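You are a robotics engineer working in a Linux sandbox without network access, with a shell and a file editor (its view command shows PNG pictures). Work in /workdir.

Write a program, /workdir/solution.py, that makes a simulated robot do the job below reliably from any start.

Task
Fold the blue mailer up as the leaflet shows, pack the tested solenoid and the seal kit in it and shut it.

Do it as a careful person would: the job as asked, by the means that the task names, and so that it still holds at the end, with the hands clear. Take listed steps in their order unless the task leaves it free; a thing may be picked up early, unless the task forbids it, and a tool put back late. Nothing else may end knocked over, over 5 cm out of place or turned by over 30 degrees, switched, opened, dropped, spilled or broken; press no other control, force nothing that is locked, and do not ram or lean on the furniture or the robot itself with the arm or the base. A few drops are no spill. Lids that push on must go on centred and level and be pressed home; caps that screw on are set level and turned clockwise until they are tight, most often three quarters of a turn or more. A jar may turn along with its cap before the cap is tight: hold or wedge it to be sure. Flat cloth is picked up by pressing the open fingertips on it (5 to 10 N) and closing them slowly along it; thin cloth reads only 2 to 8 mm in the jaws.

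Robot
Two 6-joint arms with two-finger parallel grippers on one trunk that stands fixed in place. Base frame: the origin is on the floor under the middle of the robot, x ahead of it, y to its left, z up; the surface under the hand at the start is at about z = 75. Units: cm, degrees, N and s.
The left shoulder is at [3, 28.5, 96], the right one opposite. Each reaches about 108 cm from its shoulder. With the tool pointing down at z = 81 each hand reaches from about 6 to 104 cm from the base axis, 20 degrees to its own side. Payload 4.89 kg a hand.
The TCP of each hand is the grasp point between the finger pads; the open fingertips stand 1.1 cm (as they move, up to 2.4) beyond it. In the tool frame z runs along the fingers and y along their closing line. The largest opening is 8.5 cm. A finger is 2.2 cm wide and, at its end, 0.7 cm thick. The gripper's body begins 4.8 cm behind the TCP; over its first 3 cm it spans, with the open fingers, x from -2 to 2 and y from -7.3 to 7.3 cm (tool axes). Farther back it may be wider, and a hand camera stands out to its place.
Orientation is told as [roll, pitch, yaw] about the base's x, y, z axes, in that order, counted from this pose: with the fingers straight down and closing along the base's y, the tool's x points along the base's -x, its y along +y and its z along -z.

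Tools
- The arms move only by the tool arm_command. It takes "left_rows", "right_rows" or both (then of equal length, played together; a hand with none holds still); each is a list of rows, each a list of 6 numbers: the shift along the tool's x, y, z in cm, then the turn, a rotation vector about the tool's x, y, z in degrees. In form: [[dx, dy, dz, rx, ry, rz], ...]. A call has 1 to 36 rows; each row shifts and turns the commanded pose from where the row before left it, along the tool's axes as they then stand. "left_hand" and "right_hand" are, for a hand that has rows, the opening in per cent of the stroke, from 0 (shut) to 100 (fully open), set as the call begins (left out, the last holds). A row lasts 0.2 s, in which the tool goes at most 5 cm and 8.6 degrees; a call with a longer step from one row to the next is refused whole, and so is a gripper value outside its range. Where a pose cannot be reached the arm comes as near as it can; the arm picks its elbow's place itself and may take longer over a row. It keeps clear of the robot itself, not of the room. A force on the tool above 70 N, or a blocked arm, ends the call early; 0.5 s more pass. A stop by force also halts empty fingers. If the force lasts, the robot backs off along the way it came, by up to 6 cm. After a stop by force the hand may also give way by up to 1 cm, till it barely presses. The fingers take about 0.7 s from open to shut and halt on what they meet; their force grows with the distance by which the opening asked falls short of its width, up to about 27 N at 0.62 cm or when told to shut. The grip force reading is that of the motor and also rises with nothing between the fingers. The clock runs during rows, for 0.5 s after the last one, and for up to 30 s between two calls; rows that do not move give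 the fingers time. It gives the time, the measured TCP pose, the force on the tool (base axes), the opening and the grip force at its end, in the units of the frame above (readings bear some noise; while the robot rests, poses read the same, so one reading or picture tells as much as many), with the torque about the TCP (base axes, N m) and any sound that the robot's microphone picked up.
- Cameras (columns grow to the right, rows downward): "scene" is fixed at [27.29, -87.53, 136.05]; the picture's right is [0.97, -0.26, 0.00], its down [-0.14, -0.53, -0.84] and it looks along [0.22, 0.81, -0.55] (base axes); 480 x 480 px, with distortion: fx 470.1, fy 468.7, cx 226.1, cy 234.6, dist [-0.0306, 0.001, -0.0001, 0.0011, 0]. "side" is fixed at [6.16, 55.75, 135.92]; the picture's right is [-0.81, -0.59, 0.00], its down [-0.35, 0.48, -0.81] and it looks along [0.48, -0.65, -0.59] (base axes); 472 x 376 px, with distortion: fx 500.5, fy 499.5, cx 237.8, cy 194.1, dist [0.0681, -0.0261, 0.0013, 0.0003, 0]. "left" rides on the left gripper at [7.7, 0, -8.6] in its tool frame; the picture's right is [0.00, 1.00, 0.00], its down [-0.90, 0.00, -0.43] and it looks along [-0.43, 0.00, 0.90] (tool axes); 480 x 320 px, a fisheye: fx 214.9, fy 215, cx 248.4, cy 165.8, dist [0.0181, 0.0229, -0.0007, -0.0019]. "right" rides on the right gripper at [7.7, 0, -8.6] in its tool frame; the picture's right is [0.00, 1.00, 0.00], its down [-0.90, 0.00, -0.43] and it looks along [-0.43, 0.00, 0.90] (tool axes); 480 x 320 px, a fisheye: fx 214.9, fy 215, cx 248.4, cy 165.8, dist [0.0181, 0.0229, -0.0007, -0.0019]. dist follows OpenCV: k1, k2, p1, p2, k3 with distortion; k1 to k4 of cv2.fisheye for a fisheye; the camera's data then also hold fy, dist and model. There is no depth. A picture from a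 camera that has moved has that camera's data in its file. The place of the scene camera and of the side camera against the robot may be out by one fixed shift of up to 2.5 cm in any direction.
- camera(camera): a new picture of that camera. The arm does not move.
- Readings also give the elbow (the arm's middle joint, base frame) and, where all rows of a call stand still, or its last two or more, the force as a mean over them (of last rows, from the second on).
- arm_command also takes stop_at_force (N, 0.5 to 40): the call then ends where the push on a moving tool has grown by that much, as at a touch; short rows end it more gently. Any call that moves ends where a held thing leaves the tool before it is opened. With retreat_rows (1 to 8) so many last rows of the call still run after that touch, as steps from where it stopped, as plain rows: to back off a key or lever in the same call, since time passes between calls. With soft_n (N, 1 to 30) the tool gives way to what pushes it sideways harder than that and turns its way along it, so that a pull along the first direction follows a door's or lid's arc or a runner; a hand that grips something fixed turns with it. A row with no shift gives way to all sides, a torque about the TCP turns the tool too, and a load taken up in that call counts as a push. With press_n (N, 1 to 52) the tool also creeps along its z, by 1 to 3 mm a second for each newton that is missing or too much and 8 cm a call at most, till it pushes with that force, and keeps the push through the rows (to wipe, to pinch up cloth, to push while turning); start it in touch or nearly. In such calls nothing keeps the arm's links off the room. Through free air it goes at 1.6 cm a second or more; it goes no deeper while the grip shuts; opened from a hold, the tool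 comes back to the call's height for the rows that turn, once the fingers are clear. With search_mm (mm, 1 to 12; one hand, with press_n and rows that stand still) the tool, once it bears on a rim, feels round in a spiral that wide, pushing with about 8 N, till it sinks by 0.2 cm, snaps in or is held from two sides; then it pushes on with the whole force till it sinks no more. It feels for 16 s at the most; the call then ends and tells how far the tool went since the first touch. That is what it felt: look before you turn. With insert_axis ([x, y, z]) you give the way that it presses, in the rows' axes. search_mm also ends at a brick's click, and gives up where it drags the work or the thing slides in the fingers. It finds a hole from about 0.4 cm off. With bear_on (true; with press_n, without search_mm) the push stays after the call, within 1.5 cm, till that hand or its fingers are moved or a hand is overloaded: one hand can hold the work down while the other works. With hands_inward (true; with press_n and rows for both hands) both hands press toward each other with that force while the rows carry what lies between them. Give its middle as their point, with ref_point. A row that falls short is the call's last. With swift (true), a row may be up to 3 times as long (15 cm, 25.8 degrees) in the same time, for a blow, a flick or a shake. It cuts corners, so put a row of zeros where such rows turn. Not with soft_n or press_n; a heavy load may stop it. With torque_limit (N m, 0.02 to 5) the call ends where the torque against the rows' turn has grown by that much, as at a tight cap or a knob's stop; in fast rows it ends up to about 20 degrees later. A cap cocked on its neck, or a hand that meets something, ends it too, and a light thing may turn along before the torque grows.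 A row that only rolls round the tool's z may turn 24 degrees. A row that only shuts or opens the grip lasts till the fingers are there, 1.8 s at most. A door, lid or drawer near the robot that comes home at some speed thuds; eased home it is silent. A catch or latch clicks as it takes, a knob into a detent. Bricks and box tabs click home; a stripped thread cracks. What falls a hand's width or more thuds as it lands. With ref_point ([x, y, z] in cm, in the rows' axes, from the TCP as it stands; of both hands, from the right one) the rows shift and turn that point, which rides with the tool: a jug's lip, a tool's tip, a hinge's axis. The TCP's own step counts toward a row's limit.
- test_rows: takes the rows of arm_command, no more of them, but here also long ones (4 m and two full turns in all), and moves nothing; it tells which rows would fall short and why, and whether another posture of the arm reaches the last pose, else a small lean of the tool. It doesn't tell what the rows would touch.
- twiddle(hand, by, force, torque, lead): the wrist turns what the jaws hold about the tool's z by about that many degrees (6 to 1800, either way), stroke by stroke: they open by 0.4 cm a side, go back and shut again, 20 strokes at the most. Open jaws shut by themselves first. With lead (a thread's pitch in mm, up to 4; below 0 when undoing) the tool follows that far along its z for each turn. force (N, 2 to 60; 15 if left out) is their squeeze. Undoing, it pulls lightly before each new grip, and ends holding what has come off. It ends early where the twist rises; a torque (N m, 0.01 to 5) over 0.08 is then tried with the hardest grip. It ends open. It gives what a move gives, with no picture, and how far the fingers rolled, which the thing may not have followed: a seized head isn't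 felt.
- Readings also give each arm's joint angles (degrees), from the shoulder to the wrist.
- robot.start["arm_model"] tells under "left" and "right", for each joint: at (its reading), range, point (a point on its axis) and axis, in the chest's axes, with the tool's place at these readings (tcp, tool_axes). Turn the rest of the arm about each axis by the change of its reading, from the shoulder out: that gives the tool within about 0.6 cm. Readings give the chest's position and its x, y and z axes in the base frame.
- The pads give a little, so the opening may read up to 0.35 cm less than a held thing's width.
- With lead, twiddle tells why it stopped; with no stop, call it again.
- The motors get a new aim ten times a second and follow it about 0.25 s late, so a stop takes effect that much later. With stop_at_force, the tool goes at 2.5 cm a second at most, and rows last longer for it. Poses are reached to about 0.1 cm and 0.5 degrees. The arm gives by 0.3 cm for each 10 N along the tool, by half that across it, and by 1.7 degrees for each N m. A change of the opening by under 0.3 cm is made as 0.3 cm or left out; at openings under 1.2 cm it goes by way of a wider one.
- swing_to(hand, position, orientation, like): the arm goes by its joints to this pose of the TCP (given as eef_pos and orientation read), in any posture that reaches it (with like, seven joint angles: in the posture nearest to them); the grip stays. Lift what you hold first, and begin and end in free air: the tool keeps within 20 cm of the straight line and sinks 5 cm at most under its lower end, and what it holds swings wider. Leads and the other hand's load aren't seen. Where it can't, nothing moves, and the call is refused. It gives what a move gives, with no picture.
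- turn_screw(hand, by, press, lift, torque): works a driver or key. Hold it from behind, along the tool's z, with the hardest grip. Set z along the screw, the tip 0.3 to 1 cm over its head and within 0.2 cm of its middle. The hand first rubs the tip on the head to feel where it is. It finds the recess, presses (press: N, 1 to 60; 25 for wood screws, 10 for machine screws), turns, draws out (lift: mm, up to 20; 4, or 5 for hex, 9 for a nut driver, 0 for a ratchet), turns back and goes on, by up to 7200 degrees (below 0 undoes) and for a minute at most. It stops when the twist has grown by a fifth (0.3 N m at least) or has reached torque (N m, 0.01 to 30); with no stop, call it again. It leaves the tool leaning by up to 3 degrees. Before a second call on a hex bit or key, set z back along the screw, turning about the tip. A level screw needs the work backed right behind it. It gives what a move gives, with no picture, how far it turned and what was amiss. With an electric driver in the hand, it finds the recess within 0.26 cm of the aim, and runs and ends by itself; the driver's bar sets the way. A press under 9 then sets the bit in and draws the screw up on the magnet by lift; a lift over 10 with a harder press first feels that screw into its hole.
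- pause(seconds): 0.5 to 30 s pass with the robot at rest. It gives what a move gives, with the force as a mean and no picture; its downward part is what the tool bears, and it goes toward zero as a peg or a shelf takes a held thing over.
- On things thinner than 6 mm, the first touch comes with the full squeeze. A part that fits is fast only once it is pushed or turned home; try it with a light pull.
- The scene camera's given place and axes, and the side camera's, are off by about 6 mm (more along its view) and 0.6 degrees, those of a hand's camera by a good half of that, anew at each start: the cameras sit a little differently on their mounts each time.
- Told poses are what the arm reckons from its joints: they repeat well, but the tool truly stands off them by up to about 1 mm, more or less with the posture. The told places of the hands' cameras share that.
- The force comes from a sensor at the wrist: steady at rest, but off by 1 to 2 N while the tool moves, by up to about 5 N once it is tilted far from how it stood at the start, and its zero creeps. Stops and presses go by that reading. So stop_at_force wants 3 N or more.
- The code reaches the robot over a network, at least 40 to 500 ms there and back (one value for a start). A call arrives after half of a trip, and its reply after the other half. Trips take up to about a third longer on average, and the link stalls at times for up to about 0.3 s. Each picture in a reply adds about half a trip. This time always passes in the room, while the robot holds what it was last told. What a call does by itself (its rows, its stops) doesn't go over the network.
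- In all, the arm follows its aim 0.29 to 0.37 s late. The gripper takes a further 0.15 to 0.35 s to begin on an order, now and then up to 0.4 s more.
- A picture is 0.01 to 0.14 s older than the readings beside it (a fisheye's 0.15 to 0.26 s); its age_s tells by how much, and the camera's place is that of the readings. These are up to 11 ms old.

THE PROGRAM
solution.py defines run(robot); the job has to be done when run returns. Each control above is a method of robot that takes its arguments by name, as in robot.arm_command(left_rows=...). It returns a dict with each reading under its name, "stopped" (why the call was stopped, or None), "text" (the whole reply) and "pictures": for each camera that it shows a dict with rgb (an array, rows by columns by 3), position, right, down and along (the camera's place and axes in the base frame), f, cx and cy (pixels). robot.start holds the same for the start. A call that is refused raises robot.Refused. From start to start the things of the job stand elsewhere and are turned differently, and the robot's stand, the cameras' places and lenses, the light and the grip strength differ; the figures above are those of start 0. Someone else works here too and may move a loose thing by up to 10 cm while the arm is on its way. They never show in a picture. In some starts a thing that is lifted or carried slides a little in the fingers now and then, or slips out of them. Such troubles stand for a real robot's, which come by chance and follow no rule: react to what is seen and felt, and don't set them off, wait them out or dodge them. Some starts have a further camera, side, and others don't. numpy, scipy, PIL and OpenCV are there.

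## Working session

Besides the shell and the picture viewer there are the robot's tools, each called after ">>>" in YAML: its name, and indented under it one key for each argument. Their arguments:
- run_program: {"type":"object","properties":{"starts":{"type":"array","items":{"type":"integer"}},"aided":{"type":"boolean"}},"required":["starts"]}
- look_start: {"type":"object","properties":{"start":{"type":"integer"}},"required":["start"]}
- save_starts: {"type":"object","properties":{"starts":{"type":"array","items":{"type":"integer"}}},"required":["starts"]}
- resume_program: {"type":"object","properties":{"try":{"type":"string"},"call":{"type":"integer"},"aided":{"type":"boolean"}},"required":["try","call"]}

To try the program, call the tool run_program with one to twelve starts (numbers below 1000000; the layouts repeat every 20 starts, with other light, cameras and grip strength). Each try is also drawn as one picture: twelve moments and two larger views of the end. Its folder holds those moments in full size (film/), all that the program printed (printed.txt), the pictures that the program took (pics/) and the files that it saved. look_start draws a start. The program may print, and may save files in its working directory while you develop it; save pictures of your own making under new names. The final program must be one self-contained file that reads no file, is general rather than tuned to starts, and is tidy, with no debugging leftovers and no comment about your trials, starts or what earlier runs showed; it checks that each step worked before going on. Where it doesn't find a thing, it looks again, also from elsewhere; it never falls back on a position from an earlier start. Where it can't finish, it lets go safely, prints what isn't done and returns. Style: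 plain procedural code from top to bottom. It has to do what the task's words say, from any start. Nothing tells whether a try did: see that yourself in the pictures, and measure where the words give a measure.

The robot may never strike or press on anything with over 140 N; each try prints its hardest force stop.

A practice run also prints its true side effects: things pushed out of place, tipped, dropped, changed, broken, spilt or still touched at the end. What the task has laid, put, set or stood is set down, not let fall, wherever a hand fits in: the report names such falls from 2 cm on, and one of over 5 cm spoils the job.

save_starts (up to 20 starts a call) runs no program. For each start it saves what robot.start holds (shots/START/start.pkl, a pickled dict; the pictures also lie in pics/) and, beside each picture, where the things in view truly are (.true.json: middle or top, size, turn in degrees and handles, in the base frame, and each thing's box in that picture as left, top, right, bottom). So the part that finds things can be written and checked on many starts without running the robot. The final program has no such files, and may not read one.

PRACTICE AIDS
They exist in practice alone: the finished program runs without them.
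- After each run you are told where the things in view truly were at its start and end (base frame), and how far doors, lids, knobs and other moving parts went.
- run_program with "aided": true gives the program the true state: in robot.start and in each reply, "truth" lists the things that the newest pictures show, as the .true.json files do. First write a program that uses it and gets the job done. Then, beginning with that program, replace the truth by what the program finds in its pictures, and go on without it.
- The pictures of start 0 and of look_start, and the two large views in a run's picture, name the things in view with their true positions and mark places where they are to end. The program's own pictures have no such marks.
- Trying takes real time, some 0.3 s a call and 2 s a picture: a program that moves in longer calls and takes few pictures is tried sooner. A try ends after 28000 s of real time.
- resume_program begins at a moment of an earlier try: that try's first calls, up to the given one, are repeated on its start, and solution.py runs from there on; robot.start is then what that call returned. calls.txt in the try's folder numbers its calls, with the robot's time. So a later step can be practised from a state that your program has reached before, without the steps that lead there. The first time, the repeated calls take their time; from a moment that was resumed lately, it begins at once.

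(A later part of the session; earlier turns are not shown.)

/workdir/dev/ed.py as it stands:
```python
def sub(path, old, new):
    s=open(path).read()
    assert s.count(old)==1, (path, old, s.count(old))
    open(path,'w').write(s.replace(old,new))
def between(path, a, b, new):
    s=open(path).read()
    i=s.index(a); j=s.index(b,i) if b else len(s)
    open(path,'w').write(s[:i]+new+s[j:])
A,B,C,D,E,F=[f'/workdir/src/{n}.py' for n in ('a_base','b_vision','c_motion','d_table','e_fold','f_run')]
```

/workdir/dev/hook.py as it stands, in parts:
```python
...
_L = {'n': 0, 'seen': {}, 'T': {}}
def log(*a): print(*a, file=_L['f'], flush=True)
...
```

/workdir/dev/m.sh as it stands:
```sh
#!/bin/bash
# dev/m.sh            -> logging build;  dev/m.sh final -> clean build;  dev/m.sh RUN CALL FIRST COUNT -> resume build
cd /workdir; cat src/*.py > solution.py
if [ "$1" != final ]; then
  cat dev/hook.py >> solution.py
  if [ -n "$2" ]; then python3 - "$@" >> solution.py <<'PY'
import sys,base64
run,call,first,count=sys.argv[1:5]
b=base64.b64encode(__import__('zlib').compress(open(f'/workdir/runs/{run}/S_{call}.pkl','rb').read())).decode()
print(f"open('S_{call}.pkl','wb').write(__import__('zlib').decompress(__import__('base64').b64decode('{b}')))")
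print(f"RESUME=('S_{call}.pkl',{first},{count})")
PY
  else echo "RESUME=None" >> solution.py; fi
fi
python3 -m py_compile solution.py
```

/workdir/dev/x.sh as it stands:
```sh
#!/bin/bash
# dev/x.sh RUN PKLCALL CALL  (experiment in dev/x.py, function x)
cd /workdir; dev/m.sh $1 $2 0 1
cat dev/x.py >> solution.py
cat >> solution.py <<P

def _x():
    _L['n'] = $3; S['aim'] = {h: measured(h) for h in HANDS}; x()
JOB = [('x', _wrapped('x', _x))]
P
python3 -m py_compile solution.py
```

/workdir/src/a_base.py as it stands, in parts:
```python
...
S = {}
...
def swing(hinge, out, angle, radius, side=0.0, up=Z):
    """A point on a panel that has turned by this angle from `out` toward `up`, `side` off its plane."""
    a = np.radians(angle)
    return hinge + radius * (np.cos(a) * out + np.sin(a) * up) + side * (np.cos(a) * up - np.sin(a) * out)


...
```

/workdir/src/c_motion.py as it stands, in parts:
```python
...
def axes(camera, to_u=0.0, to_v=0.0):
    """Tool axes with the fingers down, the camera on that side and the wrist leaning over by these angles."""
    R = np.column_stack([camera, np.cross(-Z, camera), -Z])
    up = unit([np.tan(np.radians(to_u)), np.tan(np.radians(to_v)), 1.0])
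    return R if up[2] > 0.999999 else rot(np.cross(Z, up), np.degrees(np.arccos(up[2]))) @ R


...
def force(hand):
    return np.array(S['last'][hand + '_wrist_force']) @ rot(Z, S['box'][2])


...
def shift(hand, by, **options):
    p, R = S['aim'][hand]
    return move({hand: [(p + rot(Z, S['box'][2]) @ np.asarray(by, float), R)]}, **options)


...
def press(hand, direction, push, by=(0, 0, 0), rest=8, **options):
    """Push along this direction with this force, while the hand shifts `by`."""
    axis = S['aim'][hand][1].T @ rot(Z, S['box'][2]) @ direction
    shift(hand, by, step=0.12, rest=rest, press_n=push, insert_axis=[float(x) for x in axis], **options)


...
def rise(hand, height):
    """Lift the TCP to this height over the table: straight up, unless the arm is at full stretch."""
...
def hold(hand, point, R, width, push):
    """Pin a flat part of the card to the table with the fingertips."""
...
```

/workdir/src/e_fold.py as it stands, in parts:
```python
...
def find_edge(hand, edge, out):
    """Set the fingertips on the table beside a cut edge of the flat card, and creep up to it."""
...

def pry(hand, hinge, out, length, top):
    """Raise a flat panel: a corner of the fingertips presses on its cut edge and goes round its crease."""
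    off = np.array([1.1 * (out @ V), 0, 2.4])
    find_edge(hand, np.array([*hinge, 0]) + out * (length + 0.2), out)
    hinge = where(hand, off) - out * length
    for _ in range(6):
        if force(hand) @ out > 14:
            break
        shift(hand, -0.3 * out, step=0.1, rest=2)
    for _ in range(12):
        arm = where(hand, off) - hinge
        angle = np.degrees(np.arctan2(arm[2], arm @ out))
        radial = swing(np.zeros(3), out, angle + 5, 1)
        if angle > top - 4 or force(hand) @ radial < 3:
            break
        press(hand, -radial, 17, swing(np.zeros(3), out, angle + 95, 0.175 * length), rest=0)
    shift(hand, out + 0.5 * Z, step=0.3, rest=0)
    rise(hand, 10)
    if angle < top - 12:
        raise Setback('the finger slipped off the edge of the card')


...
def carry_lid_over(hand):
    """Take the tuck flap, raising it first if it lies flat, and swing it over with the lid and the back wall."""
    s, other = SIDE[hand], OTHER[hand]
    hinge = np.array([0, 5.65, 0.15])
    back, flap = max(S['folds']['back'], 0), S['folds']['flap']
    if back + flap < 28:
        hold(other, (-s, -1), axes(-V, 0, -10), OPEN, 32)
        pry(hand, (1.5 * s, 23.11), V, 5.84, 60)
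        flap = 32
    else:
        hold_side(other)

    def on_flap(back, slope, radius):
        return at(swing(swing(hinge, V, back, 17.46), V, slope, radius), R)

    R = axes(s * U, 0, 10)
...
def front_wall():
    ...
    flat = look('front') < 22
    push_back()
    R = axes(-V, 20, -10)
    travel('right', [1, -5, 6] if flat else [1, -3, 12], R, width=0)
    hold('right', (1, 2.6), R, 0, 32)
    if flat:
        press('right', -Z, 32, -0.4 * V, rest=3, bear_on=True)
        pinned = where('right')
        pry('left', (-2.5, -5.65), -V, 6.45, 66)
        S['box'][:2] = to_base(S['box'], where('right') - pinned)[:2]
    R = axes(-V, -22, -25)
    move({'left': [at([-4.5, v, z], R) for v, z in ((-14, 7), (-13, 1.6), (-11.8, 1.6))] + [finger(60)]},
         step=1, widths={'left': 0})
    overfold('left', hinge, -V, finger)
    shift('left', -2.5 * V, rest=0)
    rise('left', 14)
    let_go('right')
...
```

```bash
cd /workdir; cat > dev/e1.py <<'E'
from ed import *
sub(E, "def pry(hand, hinge, out, length, top):", "def pry(hand, hinge, out, length, top, push):")
sub(E, """    for _ in range(6):
        if force(hand) @ out > 14:
            break
        shift(hand, -0.3 * out, step=0.1, rest=2)
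""", """    for _ in range(7):
        if force(hand) @ out > push - 4:
            break
        shift(hand, -0.2 * out, step=0.1, rest=2)
""")
sub(E, "press(hand, -radial, 17, swing", "press(hand, -radial, push, swing")
sub(E, "V, 5.84, 60)", "V, 5.84, 60, 17)")
sub(E, "-V, 6.45, 66)", "-V, 6.45, 66, 11)")
E
cd dev; python3 e1.py; cd ..; cat > dev/x.py <<'E'
def x():
    res=''
    for t in range(21):
            m=_L['T']['blue mailer']; S['box']=np.array([*m['centre'][:2],m['yaw']],float)
            log('--','A',t)
            try:
                hold('right',(1,2.6),axes(-V,20,-10),0,32)
                press('right',-Z,32,-0.4*V,rest=3,bear_on=True)
                out=-V
                if t==20:
                    pry('left', (-2.5, -5.65), -V, 6.45, 66, 11); break
                find_edge('left',np.array([-2.5,-12.3,0]),out)
                for _ in range(7):
                    if force('left')@out>7: break
                    shift('left',-0.2*out,step=0.1,rest=2)
                press('left',-swing(np.zeros(3),out,5,1),11,swing(np.zeros(3),out,95,1.13),rest=0)
                res+='.'
            except Setback as e:
                log(e); res+='X' if 'limit' in str(e) else '?'
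            try:
                shift('left',-1.5*V+0.3*Z,step=0.3); rise('left',9); shift('right',3*Z)
            except Setback as e: log(e)
    print(res)
E
dev/x.sh 066_start122 117 131
```

```text
(no output)
```

>>> resume_program:
  try: "066_start122"
  call: 131
  aided: true

```text
start 122: the program ran to its end; ended at 1077 s after 342 calls; force stops 0; side effects: post box is still touched; picture: runs/069_start122/film.png
truly, at the start (base frame, cm): blue mailer middle [42.0, 6.9, 75.1], turned -91.0 degrees; tested solenoid middle [53.3, 23.4, 76.2], turned -97.0 degrees; blue mailer inside top [42.4, 6.9, 75.3], turned -91.0 degrees; seal kit middle [46.3, -26.9, 75.9], turned 48.0 degrees; blue mailer right back ear middle [50.6, -4.8, 75.1], turned to 0.0 degrees (shut 90.0, open 0.0); blue mailer right lid wing middle [59.5, -4.1, 75.1], turned to 0.0 degrees (shut 90.0, open 0.0); blue mailer right inner wall middle [41.6, -12.8, 75.1], turned to 0.0 degrees (shut 90.0, open 0.0); blue mailer right wall top middle [41.7, -9.3, 75.1], turned to 0.0 degrees (shut 90.0, open 0.0); blue mailer right outer wall middle [41.8, -5.7, 75.1], turned to -0.0 degrees (shut 90.0, open 0.0); blue mailer left inner wall middle [42.5, 26.6, 75.1], turned to 0.0 degrees (shut 90.0, open 0.0); blue mailer left back ear middle [51.1, 18.2, 75.1], turned to 0.0 degrees (shut 90.0, open 0.0); blue mailer left wall top middle [42.4, 23.1, 75.1], turned to 0.0 degrees (shut 90.0, open 0.0); blue mailer left lid wing middle [59.9, 17.1, 75.1], turned to 0.0 degrees (shut 90.0, open 0.0); blue mailer back wall middle [51.0, 6.7, 75.1], turned to -0.0 degrees (shut 90.0, open 0.0); blue mailer lid middle [59.7, 6.5, 75.1], turned to -0.0 degrees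 (shut 90.0, open 0.0); blue mailer left outer wall middle [42.3, 19.5, 75.1], turned to -0.0 degrees (shut 90.0, open 0.0)
truly, at the end (base frame, cm): blue mailer middle [49.1, 2.2, 75.1], turned -93.0 degrees; tested solenoid middle [62.6, 33.0, 76.2], turned -90.0 degrees; blue mailer inside top [49.5, 2.2, 75.3], turned -93.0 degrees; seal kit middle [62.4, -29.5, 75.9], turned 0.0 degrees; blue mailer back wall middle [55.1, 1.9, 78.4], turned to 82.8 degrees (shut 90.0, open 0.0); blue mailer front wall middle [40.8, 2.6, 77.0], turned to 34.7 degrees (shut 90.0, open 0.0); blue mailer right back ear middle [56.1, -9.2, 78.0], turned to -37.5 degrees (shut 90.0, open 0.0); blue mailer lid middle [56.2, 1.8, 87.1], turned to 0.1 degrees (shut 90.0, open 0.0); blue mailer right outer wall middle [48.4, -10.4, 75.2], turned to 0.1 degrees (shut 90.0, open 0.0); blue mailer left front ear middle [41.5, 14.1, 76.9], turned to 0.0 degrees (shut 90.0, open 0.0); blue mailer right front ear middle [40.3, -8.9, 76.9], turned to 0.3 degrees (shut 90.0, open 0.0); blue mailer right lid wing middle [55.7, -8.8, 87.1], turned to 0.0 degrees (shut 90.0, open 0.0); blue mailer left back ear middle [57.2, 12.8, 78.0], turned to -37.5 degrees (shut 90.0, open 0.0); blue mailer right wall top middle [48.3, -14.0, 75.2], turned to -0.3 degrees (shut 90.0, open 0.0); blue mailer left outer wall middle [49.7, 14.8, 75.2], turned to 0.0 degrees (shut 90.0, open 0.0); blue mailer left lid wing middle [56.8, 12.4, 87.1], turned to 0.0 degrees (shut 90.0, open 0.0)
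truly, parts that move: blue mailer right back ear turns from 90 (shut) to 0 (open) degrees: 0 at the start, -38.1 to 0 on the way, -37.5 at the end; blue mailer right lid wing turns from 90 (shut) to 0 (open) degrees: 0 at the start, 0 to 0.1 on the way, 0 at the end; blue mailer right inner wall turns from 90 (shut) to 0 (open) degrees: 0 at the start, 0 to 0 on the way, 0 at the end; blue mailer right wall top turns from 90 (shut) to 0 (open) degrees: 0 at the start, -0.4 to 0 on the way, -0.3 at the end; blue mailer right outer wall turns from 90 (shut) to 0 (open) degrees: -0 at the start, -0 to 0.1 on the way, 0.1 at the end; blue mailer left inner wall turns from 90 (shut) to 0 (open) degrees: 0 at the start, 0 to 0 on the way, 0 at the end; blue mailer left back ear turns from 90 (shut) to 0 (open) degrees: 0 at the start, -38.1 to 0 on the way, -37.5 at the end; blue mailer left wall top turns from 90 (shut) to 0 (open) degrees: 0 at the start, 0 to 0 on the way, 0 at the end
....................
The mailer is folded, packed and shut.
```

```bash
cd /workdir; grep "x.press | l\|limit" runs/069_start122/log.txt | cut -c1-90 | awk 'NR%3==0'; tail -14 runs/069_start122/log.txt | cut -c1-100
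```

```text
#176 _x.x.press | l -2.5,-13.1,1.0 F-2,-11,-1 || FW=8
#224 _x.x.press | l -2.5,-13.1,1.0 F-1,-11,-2 || FW=8
#272 _x.x.press | l -2.5,-13.1,1.1 F0,-10,-1 || FW=9
#320 _x.x.press | l -2.5,-13.2,1.0 F-3,-11,-2 || FW=9
#368 _x.x.press | l -2.5,-13.2,1.0 F-0,-10,-2 || FW=9
#416 _x.x.press | l -2.5,-13.1,1.0 F-2,-10,-1 || FW=9
#460 _x.x.pry.find_edge.feel | l -2.5,-14.1,-0.0 F-1,1,1 touch
#461 _x.x.pry.find_edge | l -2.5,-13.9,0.0 F-1,1,1
#462 _x.x.pry.find_edge.feel | l -2.5,-13.2,0.0 F-0,1,-0 touch
#463 _x.x.pry | l -2.5,-13.2,0.0 F1,-5,1
#464 _x.x.pry | l -2.5,-13.2,0.0 F0,-8,2
#465 _x.x.pry.press | l -2.5,-13.1,1.0 F-1,-9,-1 || FW=8
#466 _x.x.pry.press | l -2.5,-12.8,2.1 F-2,-12,-0 || FW=18
#467 _x.x.pry.press | l -2.6,-12.4,3.1 F-2,-10,1 || FW=28
#468 _x.x.pry.press | l -2.5,-11.7,4.2 F-2,-9,3 || FW=40
#469 _x.x.pry.press | l -2.5,-10.8,5.1 F-3,-8,5 || FW=50
#470 _x.x.pry.press | l -2.6,-9.8,5.7 F-3,-6,7 || FW=61
#471 _x.x.pry.press | l -2.5,-8.7,6.2 F-3,-6,10 || FW=72
#472 _x.x.pry | l -2.5,-9.6,6.4 F-0,1,0 || FW=35
#473 _x.x.pry.rise | l -2.5,-9.6,7.5 F-0,1,0
```

```bash
cd /workdir; sed -i 's/-V, 6.45, 66, 11)/-V, 6.45, 66, 12)/' src/e_fold.py; cat dev/lk.py | head -40; cat dev/t13.py; ls runs/066_start120/pics | head -12; nproc
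```

```text
# helpers: pictures of a run by call number, with the true folds at that call
import sys,time,pickle,re; sys.path.insert(0,'/workdir/dev')
from tools import loadpic, truth, glob, tile, save
exec(''.join(open(f'/workdir/src/{n}.py').read() for n in ('a_base','b_vision','c_motion','d_table')))
np.set_printoptions(precision=2,suppress=True,linewidth=200)
KEY=dict(BW='back',FW='front',LID='lid',TF='flap',LBE='left back ear',RBE='right back ear',LFE='left front ear',RFE='right front ear',LOW='left side',ROW='right side',LLW='left wing',RLW='right wing',LW='left wing',RW='right wing')
def runpics(run):
    files=[f for f in sorted(glob.glob(f'/workdir/runs/{run}/pics/*.png'),key=lambda f:int(f.split('/')[-1].split('_')[0])) if '/000_' not in f]
    out=[]; folds=dict(FLAT); T={}; step=''; k=0
    for l in open(f'/workdir/runs/{run}/log.txt'):
        if l.startswith('=='): step=l[3:].strip()
        if not l.startswith('#'): continue
        for a,v in re.findall(r'([A-Z]{2,3})=(-?\d+)',l):
            if a in KEY: folds[KEY[a]]=float(v)
        for a,p,y in re.findall(r'(box|kit|sol)\[(.*?)\](-?\d+)',l):
            p=[float(x) for x in p.split(',')]; T[a]=np.array([p[0],p[1],float(y)]); T[a+'z']=p[2]
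        if re.match(r'#\d+ \S*snap',l):
            out.append(dict(n=int(l[1:].split()[0]),who=l.split()[1],file=files[k],folds=dict(folds),T=dict(T),step=step)); k+=1
    return out
def prepare(run,P):
    S.clear(); f=sorted(glob.glob(f'/workdir/runs/{run}/S_*.pkl'),key=lambda f:int(f.split('_')[-1][:-4]))[-1]
    S.update(pickle.load(open(f,'rb')))
    for h in HANDS: S.pop((h,'tint'),None)
    for p in P[:2]: dev(p)
def dev(p): return develop('left' if 'left' in p['file'] else 'right',loadpic(p['file']))
def overlay(pic,place,folds,zoom=2,size=(150,200)):
    im=cv2.resize(pic['rgb'],None,fx=zoom,fy=zoom,interpolation=cv2.INTER_CUBIC)
    cs,_=cv2.findContours(blue_card(pic).astype(np.uint8),cv2.RETR_LIST,cv2.CHAIN_APPROX_NONE); cv2.drawContours(im,[c*zoom+zoom//2 for c in cs],-1,(255,0,0),1)
    for p in card(folds): cv2.polylines(im,[np.round((project(pic,to_base(place,p))+.5)*zoom).astype(np.int32)],True,(255,255,0),1)
    c=project(pic,to_base(place,[0,2,6])); r0=int(np.clip(c[1]-size[0]/2,0,320-size[0])); c0=int(np.clip(c[0]-size[1]/2,0,480-size[1]))
    return im[r0*zoom:(r0+size[0])*zoom,c0*zoom:(c0+size[1])*zoom]
exec(open('/workdir/dev/lk.py').read())
for run in sys.argv[1:]:
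    P=runpics(run); prepare(run,P); out=run+':'; last=None
    for a,b in zip(P,P[1:]):
        if b['n']==a['n']+1 and 'packed' in a['who'] or 'view_from' in a['who'] and b['n']==a['n']+1 and a['folds']['left side']>80:
            T=a['T']; pics=[dev(a),dev(b)]; out+=' |'
            for name,k in (('solenoid','sol'),('seal kit','kit')):
                u,v,_=to_local(T['box'],[*T[k][:2],75]); sc,pl=find_thing(pics,name,T['box'],(5,2))
                out+=' %s%.2f'%('+' if abs(u)<8 and abs(v)<5 else '-',sc)+('(%.1f)'%np.linalg.norm((pl-T[k])[:2]) if abs(u)<8 and abs(v)<5 else '')
    print(out.replace('0.','.'))
000_left.json
000_left.png
000_right.json
000_right.png
000_scene.json
000_scene.png
000_side.json
000_side.png
003_left.json
003_left.png
004_right.json
004_right.png
2
```

```bash
cd /workdir; ls; wc -l src/*.py; cat dev/m.sh; cat src/a_base.py
```

```text
__pycache__
dev
pics
runs
shots
solution.py
src
src_v1
start0
tmp_a.png
v
   67 src/a_base.py
  292 src/b_vision.py
  212 src/c_motion.py
  247 src/d_table.py
  481 src/e_fold.py
   67 src/f_run.py
 1366 total
#!/bin/bash
# dev/m.sh            -> logging build;  dev/m.sh final -> clean build;  dev/m.sh RUN CALL FIRST COUNT -> resume build
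cd /workdir; cat src/*.py > solution.py
if [ "$1" != final ]; then
  cat dev/hook.py >> solution.py
  if [ -n "$2" ]; then python3 - "$@" >> solution.py <<'PY'
import sys,base64
run,call,first,count=sys.argv[1:5]
b=base64.b64encode(__import__('zlib').compress(open(f'/workdir/runs/{run}/S_{call}.pkl','rb').read())).decode()
print(f"open('S_{call}.pkl','wb').write(__import__('zlib').decompress(__import__('base64').b64decode('{b}')))")
print(f"RESUME=('S_{call}.pkl',{first},{count})")
PY
  else echo "RESUME=None" >> solution.py; fi
fi
python3 -m py_compile solution.py
"""Fold the blue mailer, pack the solenoid and the seal kit in it, and shut it.

Mailer frame: the origin is on the table under the middle of the mailer's floor, u runs along the floor's
long side, v toward the lid, z up. The mailer is worked on with its lid away from the robot, so u points
to the robot's right. Units are cm, degrees and N.
"""
import re
from contextlib import suppress

import cv2
import numpy as np
from scipy.ndimage import binary_fill_holes, map_coordinates
from scipy.optimize import least_squares
from scipy.spatial.transform import Rotation

TABLE = 75.0
U, V, Z = np.eye(3)
DOWN = np.diag([-1.0, 1.0, -1.0])
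HANDS = ('left', 'right')
SIDE = {'left': -1, 'right': 1}
OTHER = {'left': 'right', 'right': 'left'}
OPEN = 8.5
TIP = (0, 0, 2.4)
ARM_BASE = {'left': np.array([6, 42]), 'right': np.array([6, -42])}

S = {}


class Setback(Exception):
    """A step did not do what it should."""


# ---------------------------------------------------------------- geometry

def unit(v):
    return np.asarray(v, float) / np.linalg.norm(v)


def rot(axis, angle):
    return Rotation.from_rotvec(unit(axis) * np.radians(angle)).as_matrix()


def wrap(angle, period=360.0):
    return (angle + period / 2) % period - period / 2


def heading(v):
    return np.degrees(np.arctan2(v[1], v[0]))


def span(a, b, by=4):
    return np.linspace(a, b, max(2, int(np.ceil(abs(b - a) / by)) + 1))


def swing(hinge, out, angle, radius, side=0.0, up=Z):
    """A point on a panel that has turned by this angle from `out` toward `up`, `side` off its plane."""
    a = np.radians(angle)
    return hinge + radius * (np.cos(a) * out + np.sin(a) * up) + side * (np.cos(a) * up - np.sin(a) * out)


def to_base(place, points):
    """Points of a thing that lies on the table at place = (x, y, yaw), in the base frame."""
    return np.asarray(points, float) @ rot(Z, place[2]).T + [place[0], place[1], TABLE]


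def to_local(place, points):
    return (np.asarray(points, float) - [place[0], place[1], TABLE]) @ rot(Z, place[2])
```

```bash
cd /workdir; cat src/b_vision.py
```

```text
# ---------------------------------------------------------------- pictures

def project(pic, points):
    """Pixels of base-frame points in a hand camera's fisheye picture."""
    d = np.asarray(points, float) - pic['position']
    x, y, z = d @ pic['right'], d @ pic['down'], d @ pic['along']
    r = np.hypot(x, y) + 1e-9
    angle = np.arctan2(r, z)
    scale = angle * np.polyval([*pic['dist'][3::-1], 1], angle ** 2) / r
    return np.stack([pic['f'] * scale * x + pic['cx'], pic['fy'] * scale * y + pic['cy']], -1)


def remounted(pic, error):
    """A picture with its camera shifted (cm) and turned (degrees) along its own axes."""
    axes = np.column_stack([pic['right'], pic['down'], pic['along']])
    right, down, along = (axes @ Rotation.from_rotvec(error[3:], degrees=True).as_matrix()).T
    return {**pic, 'position': pic['position'] + axes @ error[:3], 'right': right, 'down': down, 'along': along}


def greenness(tone):
    return cv2.GaussianBlur(tone[..., 1] - (tone[..., 0] + tone[..., 2]) / 2, (0, 0), 1.5)


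def table_tint(pic, tone):
    """The table's tint in a picture: that of the work area, where the mailer does not cover it."""
    area = grid(46, 68, -45, 30, 0.5).reshape(-1, 2)
    cols, rows = project(pic, np.column_stack([area, np.full(len(area), TABLE)])).astype(int).T
    rows, cols = rows.clip(0, len(tone) - 1), cols.clip(0, tone.shape[1] - 1)
    tints = (tone - tone.mean(2, keepdims=True))[rows, cols][pic['clear'][rows, cols]]
    blueness = tints[:, 2] - tints[:, 0]
    return np.median(tints[abs(blueness - np.percentile(blueness[blueness < 0.6], 25)) < 0.12], axis=0)


def develop(hand, pic):
    """Add to a picture the part that the fingers leave clear, and its colours as logarithms against the table's."""
    pic = remounted({k: np.asarray(v) for k, v in pic.items()}, S.get((hand, 'mount'), np.zeros(6)))
    pic['hand'] = hand
    rows, cols = np.indices(pic['rgb'].shape[:2])
    x, y = (cols - pic['cx']) / pic['f'], (rows - pic['cy']) / pic['fy']
    angle = np.hypot(x, y) + 1e-9
    pic['clear'] = (angle < 1.08) & (y * np.tan(np.minimum(angle, 1.5)) / angle < 0.09) & (rows > 1)
    rgb = cv2.GaussianBlur(pic['rgb'].astype(np.float32), (0, 0), 0.7)
    tone = np.log(rgb + 8)
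    if (hand, 'tint') not in S:
        S[hand, 'tint'] = table_tint(pic, tone)
    tone -= S[hand, 'tint']
    pic['tone'] = tone - np.median(tone[pic['clear'] & (np.ptp(tone, axis=2) < 0.15)])
    glare = np.interp(rgb[..., 2], [150, 235, 250], [0, 1, 1.5])
    blue = (tone[..., 2] - tone[..., 0] > 0.4 - 0.22 * glare) & (tone[..., 2] - tone[..., 1] > 0.1 - 0.17 * glare)
    pic['blue'] = cv2.morphologyEx((blue & pic['clear']).astype(np.uint8), cv2.MORPH_CLOSE, np.ones((5, 5), np.uint8))
    return pic


def grid(x0, x1, y0, y1, cell):
    return np.stack(np.meshgrid(np.arange(x0, x1, cell), np.arange(y0, y1, cell), indexing='ij'), -1)


def from_above(pic, cells, height):
    """A picture's colours at these cells of a level plane, and which of the cells it shows."""
    pixels = project(pic, np.dstack([cells, np.full(cells.shape[:2], TABLE + height)])).astype(np.float32)
    return (cv2.remap(pic['tone'], pixels, None, cv2.INTER_LINEAR),
            cv2.remap(pic['clear'].astype(np.uint8), pixels, None, cv2.INTER_NEAREST) > 0)


# ---------------------------------------------------------------- finding the mailer

def panel(corners):
    """The rim of a flat panel as points about a centimetre apart."""
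    corners = np.array(corners, float)
    rim = np.vstack([np.linspace(a, b, int(np.linalg.norm(b - a)) + 1, endpoint=False)
                     for a, b in zip(corners, np.roll(corners, -1, 0))])
    return np.column_stack([rim, np.full(len(rim), 0.25)])


FLOOR = panel([(-9.33, -5.65), (9.33, -5.65), (9.33, 5.65), (-9.33, 5.65)])
WALL = panel([(-9, 5.65), (9, 5.65), (9, 12.12), (-9, 12.12)])
EAR = panel([(9, 5.8), (14.05, 5.8), (14.05, 10.6), (11.6, 11.9), (9, 11.9)])
OUTER = panel([(9.33, -5.65), (15.83, -5.65), (15.83, 5.65), (9.33, 5.65)])
INNER = panel([(15.83, -5.3), (22.9, -4.95), (22.9, 4.95), (15.83, 5.3)])
LID = panel([(-8.23, 12.12), (8.23, 12.12), (8.23, 23.11), (-8.23, 23.11)])
WING = panel([(8.23, 12.5), (9.7, 12.95), (11.5, 14.35), (13.5, 17.1), (13.5, 20.5), (8.23, 22.5)])
FLAP = panel([(-7.6, 23.11), (7.6, 23.11), (7.6, 27.4), (6.3, 28.95), (-6.3, 28.95), (-7.6, 27.4)])

EARS = [f'{hand} {wall} ear' for hand in HANDS for wall in ('back', 'front')]
SIDES = [f'{hand} side' for hand in HANDS]
WINGS = [f'{hand} wing' for hand in HANDS]
FLAT = dict.fromkeys(['back', 'front', 'lid', 'flap', *EARS, *SIDES, *WINGS], 0.0)


def card(folds):
    """The mailer's panels with its creases at these angles; a side that is well up is taken to be rolled over."""
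    def bent(points, axis, at, angle):
        hinge = np.array([at * (axis is V), at * (axis is U), 0.15])
        return (points - hinge) @ rot(U if axis is U else -V, angle).T + hinge

    def pair(name, points, at):
        return [bent(points, V, at, folds[f'{hand} {name}']) * [SIDE[hand], 1, 1] for hand in HANDS]

    top = [LID, bent(FLAP, U, 23.11, folds['flap'])] + pair('wing', WING, 8.23)
    back = [WALL] + pair('back ear', EAR, 9) + [bent(p, U, 12.12, folds['lid']) for p in top]
    panels = [FLOOR] + [bent(p, U, 5.65, folds['back']) for p in back]
    panels += [bent(p, U, 5.65, folds['front']) * [1, -1, 1] for p in [WALL] + pair('front ear', EAR, 9)]
    for hand in HANDS:
        angle = folds[hand + ' side']
        side = [OUTER, bent(INNER, V, 15.83, min(2 * angle, 180) * (angle > 42))]
        panels += [(bent(p, V, 9.33, angle) + np.array([0.2, 0, 0.2]) * angle / 90) * [SIDE[hand], 1, 1] for p in side]
    return panels


def silhouette(pic, place, panels):
    mask = np.zeros(pic['clear'].shape, np.uint8)
    pixels = np.round(project(pic, to_base(place, np.vstack(panels))) * 16).astype(np.int32)
    for rim in np.split(pixels, np.cumsum([len(p) for p in panels])[:-1]):
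        cv2.fillPoly(mask, [rim], 1, shift=4)
    return mask


def blue_card(pic):
    """The mailer in a picture: the large blue parts, with the deep shade and whatever else they enclose."""
    _, labels, stats, _ = cv2.connectedComponentsWithStats(pic['blue'])
    areas = stats[:, cv2.CC_STAT_AREA] * (np.arange(len(stats)) > 0)
    mask = (areas >= max(0.35 * areas.max(), 1))[labels].astype(np.uint8)
    if mask.any():
        hull = cv2.fillConvexPoly(np.zeros_like(mask), cv2.convexHull(cv2.findNonZero(mask)), 1)
        tone = cv2.GaussianBlur(pic['tone'], (0, 0), 1.0)
        shade = tone.mean(2) < 1.5 * np.clip(tone[..., 2] - tone[..., 0], 0, 0.3) - 1.3
        mask = cv2.morphologyEx(mask | hull & shade, cv2.MORPH_CLOSE, np.ones((5, 5), np.uint8))
    return binary_fill_holes(mask) & pic['clear']


def overlap(pics, masks, place, panels):
    drawn = [(silhouette(p, place, panels) > 0) & p['clear'] for p in pics]
    return sum((d & m).sum() for d, m in zip(drawn, masks)) / max(1, sum((d | m).sum() for d, m in zip(drawn, masks)))


def search_mailer(pics, masks, panels):
    """Rough places of the mailer, best first: at every turn its outline is slid onto the middle of the blue."""
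    def middle(pic, mask):
        m = cv2.moments(mask.astype(np.uint8))
        return np.array([m['m10'], m['m01']]) / max(m['m00'], 1)

    pic, mask = max(zip(pics, masks), key=lambda both: both[1].sum())
    cells = grid(15, 100, -60, 60, 1.0).reshape(-1, 2)
    pixels = project(pic, np.column_stack([cells, np.full(len(cells), TABLE)]))
    def on_table(pixel):
        return cells[np.argmin(np.linalg.norm(pixels - pixel, axis=1))]

    target, places = on_table(middle(pic, mask)), []
    for yaw in range(0, 360, 8):
        place = np.array([*(target - (rot(Z, yaw) @ np.vstack(panels).mean(0))[:2]), yaw])
        for _ in range(4):
            drawn = (silhouette(pic, place, panels) > 0) & pic['clear']
            if drawn.any():
                place[:2] += target - on_table(middle(pic, drawn))
        places.append(place)
    return sorted(places, key=lambda place: -overlap(pics, masks, place, panels))


def fit_outline(pics, masks, view, first, weights):
    """Vary x from `first` till the outline that view(x) = (pictures, place, panels) gives lies on the blue's rim."""
    def sample(image, pic, place, points):
        return map_coordinates(image, project(pic, to_base(place, points))[:, ::-1].T, order=1)

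    def depth(mask):
        return cv2.distanceTransform(mask.astype(np.uint8), cv2.DIST_L2, 5)

    fields = [depth(~m & p['clear']) - depth(m | ~p['clear']) for p, m in zip(pics, masks)]
    x = np.array([*first, *[0.0] * len(pics)])
    for scale in (6, 2.5, 1, 1):
        pics, place, panels = view(x)
        points = np.vstack(panels)
        rims = [(sample(depth(silhouette(p, place, panels)), p, place, points) < 1.6)
                & (sample(depth(p['clear']), p, place, points) > 2 + 2 * scale) for p in pics]

        def misfit(x):
            pics, place, panels = view(x)
            points, blurs = np.vstack(panels), x[len(first):]
            gaps = np.concatenate([sample(f, p, place, points[rim]) + blur
                                   for f, p, rim, blur in zip(fields, pics, rims, blurs)])
            gaps = np.sign(gaps) * scale * np.sqrt(np.log1p((gaps / scale) ** 2))
            return np.concatenate([gaps, (x[:len(first)] - first) * weights, blurs])

        x = least_squares(misfit, x, max_nfev=12).x
    return x[:len(first)]


def fit_mailer(pics, masks, place, expected, loose):
    """The mailer's place, the angles of its creases (the `loose` ones measured), and how well it overlaps the blue."""
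    def merit(name, angle):
        return overlap(pics, masks, place, card({**folds, name: angle})) - 4e-5 * abs(angle - expected[name])

    def view(x):
        return pics, x[:3], card({**folds, **dict(zip(loose, x[3:]))})

    folds = dict(expected)
    for _ in range(2 if loose else 1):
        for name in loose:
            folds[name] = max([folds[name], expected[name], *range(-40, 111, 10)], key=lambda angle: merit(name, angle))
        x = fit_outline(pics, masks, view, np.array([*place, *(folds[name] for name in loose)], float),
                        [0, 0, 0] + [0.15] * len(loose))
        place = np.array([x[0], x[1], wrap(x[2])])
        folds.update(zip(loose, x[3:]))
    return place, folds, overlap(pics, masks, place, card(folds))


def calibrate(pics, place):
    """Find how the hand cameras sit on their mounts from several views of the flat blank."""
    panels = card(FLAT)

    def view(x):
        return [remounted(p, x[3:9] if p['hand'] == 'left' else x[9:15]) for p in pics], x[:3], panels

    x = fit_outline(pics, [blue_card(p) for p in pics], view, np.array([*place, *np.zeros(12)]), [0, 0, 0] + [5] * 12)
    for hand, error in zip(HANDS, (x[3:9], x[9:15])):
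        S[hand, 'mount'] = S.get((hand, 'mount'), 0) + error
    return view(x)[:2]


def find_mailer(pics, folds, last=None, loose=()):
    """The best fit of the mailer: from its last place, and if that is a poor one, from anywhere on the table."""
    masks = [blue_card(p) for p in pics]
    fits = [] if last is None else [fit_mailer(pics, masks, last, folds, loose)]
    if not fits or fits[0][2] < 0.88:
        fits += [fit_mailer(pics, masks, place, folds, loose) for place in search_mailer(pics, masks, card(folds))[:3]]
    return max(fits, key=lambda fit: fit[2])


# ---------------------------------------------------------------- finding the things to pack

# A thing's looks are patches laid over each other, its shadow first:
# (from, to along it; from, to across it; colour against the table's).
THINGS = {
    'solenoid': dict(length=6.6, width=2.4, top=1.5, slot=(-3.5, 0.2), looks=[
        (-3.6, 3.4, -2.0, 2.0, (-0.4, -0.4, -0.45)), (-3.3, -2.4, -0.9, 0.9, (0, 0, -0.1)),
        (-2.4, 1.2, -1.2, 1.2, (1.2, 1.03, 0.45)), (1.2, 3.3, -0.55, 0.55, (1.05, 1.0, 0.9))]),
    'seal kit': dict(length=7.5, width=4.8, top=1.8, slot=(2.1, 0.0), looks=[
        (-4.4, 4.4, -3.2, 3.2, (-0.3, -0.3, -0.3)), (-3.75, 3.75, -2.4, 0.6, (1.05, 1.0, 0.9)),
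        (-3.75, 3.75, 0.6, 2.4, (0.6, 0.88, 0.65))]),
}


def likeness(name, yaw, half, cell):
    """How a thing that lies at this turn looks from above, and the mask of it with a margin round it."""
    thing = THINGS[name]
    along, across = (grid(-half, half + cell / 2, -half, half + cell / 2, cell) @ rot(Z, yaw)[:2, :2]).transpose(2, 0, 1)
    image = np.zeros((*along.shape, 3), np.float32)
    for a, b, c, d, colour in thing['looks']:
        inside = np.minimum.reduce([along - a, b - along, across - c, d - across])
        image += np.clip(2 * inside + 0.5, 0, 1)[..., None] * (np.float32(colour) - image)
    mask = (abs(along) < thing['length'] / 2 + 1.2) & (abs(across) < thing['width'] / 2 + 1.2)
    image = stressed(image)
    return (image - image[mask].mean()) * mask[..., None], mask.astype(np.float32)


def stressed(tone):
    """Colour counts for more than brightness, which shadows and sheen change."""
    light = tone.mean(2, keepdims=True)
    return (light + 2.5 * (tone - light)).astype(np.float32)


def match_thing(pic, name, place, extent, cell, yaws):
    """Where, within `extent` of a place, a picture is most like a thing; a score of 1 is a perfect likeness."""
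    def summed(image, weights):
        return cv2.matchTemplate(image, weights, cv2.TM_CCORR)

    thing = THINGS[name]
    half = cell * round((np.hypot(thing['length'], thing['width']) / 2 + 1) / cell)
    u, v = np.add(extent, half)
    cells = grid(-u, u, -v, v, cell) @ rot(Z, place[2])[:2, :2].T + place[:2]
    tone, shown = from_above(pic, cells, thing['top'])
    shown &= np.linalg.norm(cells - pic['position'][:2], axis=2) < 1.3 * (pic['position'][2] - TABLE)
    tone[~shown | (tone[..., 2] - tone[..., 0] > 0.35) & (tone[..., 2] > tone[..., 1])] = 0
    tone = stressed(tone)
    best = (-np.inf, None)
    for yaw in yaws:
        image, mask = likeness(name, yaw, half, cell)
        spread = summed((tone ** 2).sum(2), mask) - summed(tone.sum(2), mask) ** 2 / (3 * mask.sum())
        _, score, _, (col, row) = cv2.minMaxLoc(2 * summed(tone, image) / ((image ** 2).sum() + spread))
        if score > best[0]:
            best = (score, np.array([*cells[row + len(image) // 2, col + len(image) // 2], wrap(place[2] + yaw)]))
    return best


def find_thing(pics, name, place=(56, 0, 0), extent=(31, 55)):
    """The best match of a thing in these pictures, as its score and its place."""
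    found = []
    for pic in pics:
        _, rough = match_thing(pic, name, place, extent, 0.4, range(0, 360, 12))
        found.append(match_thing(pic, name, rough, (1.2, 1.2), 0.15, range(-10, 11, 2)))
    return max(found, key=lambda both: both[0])
```

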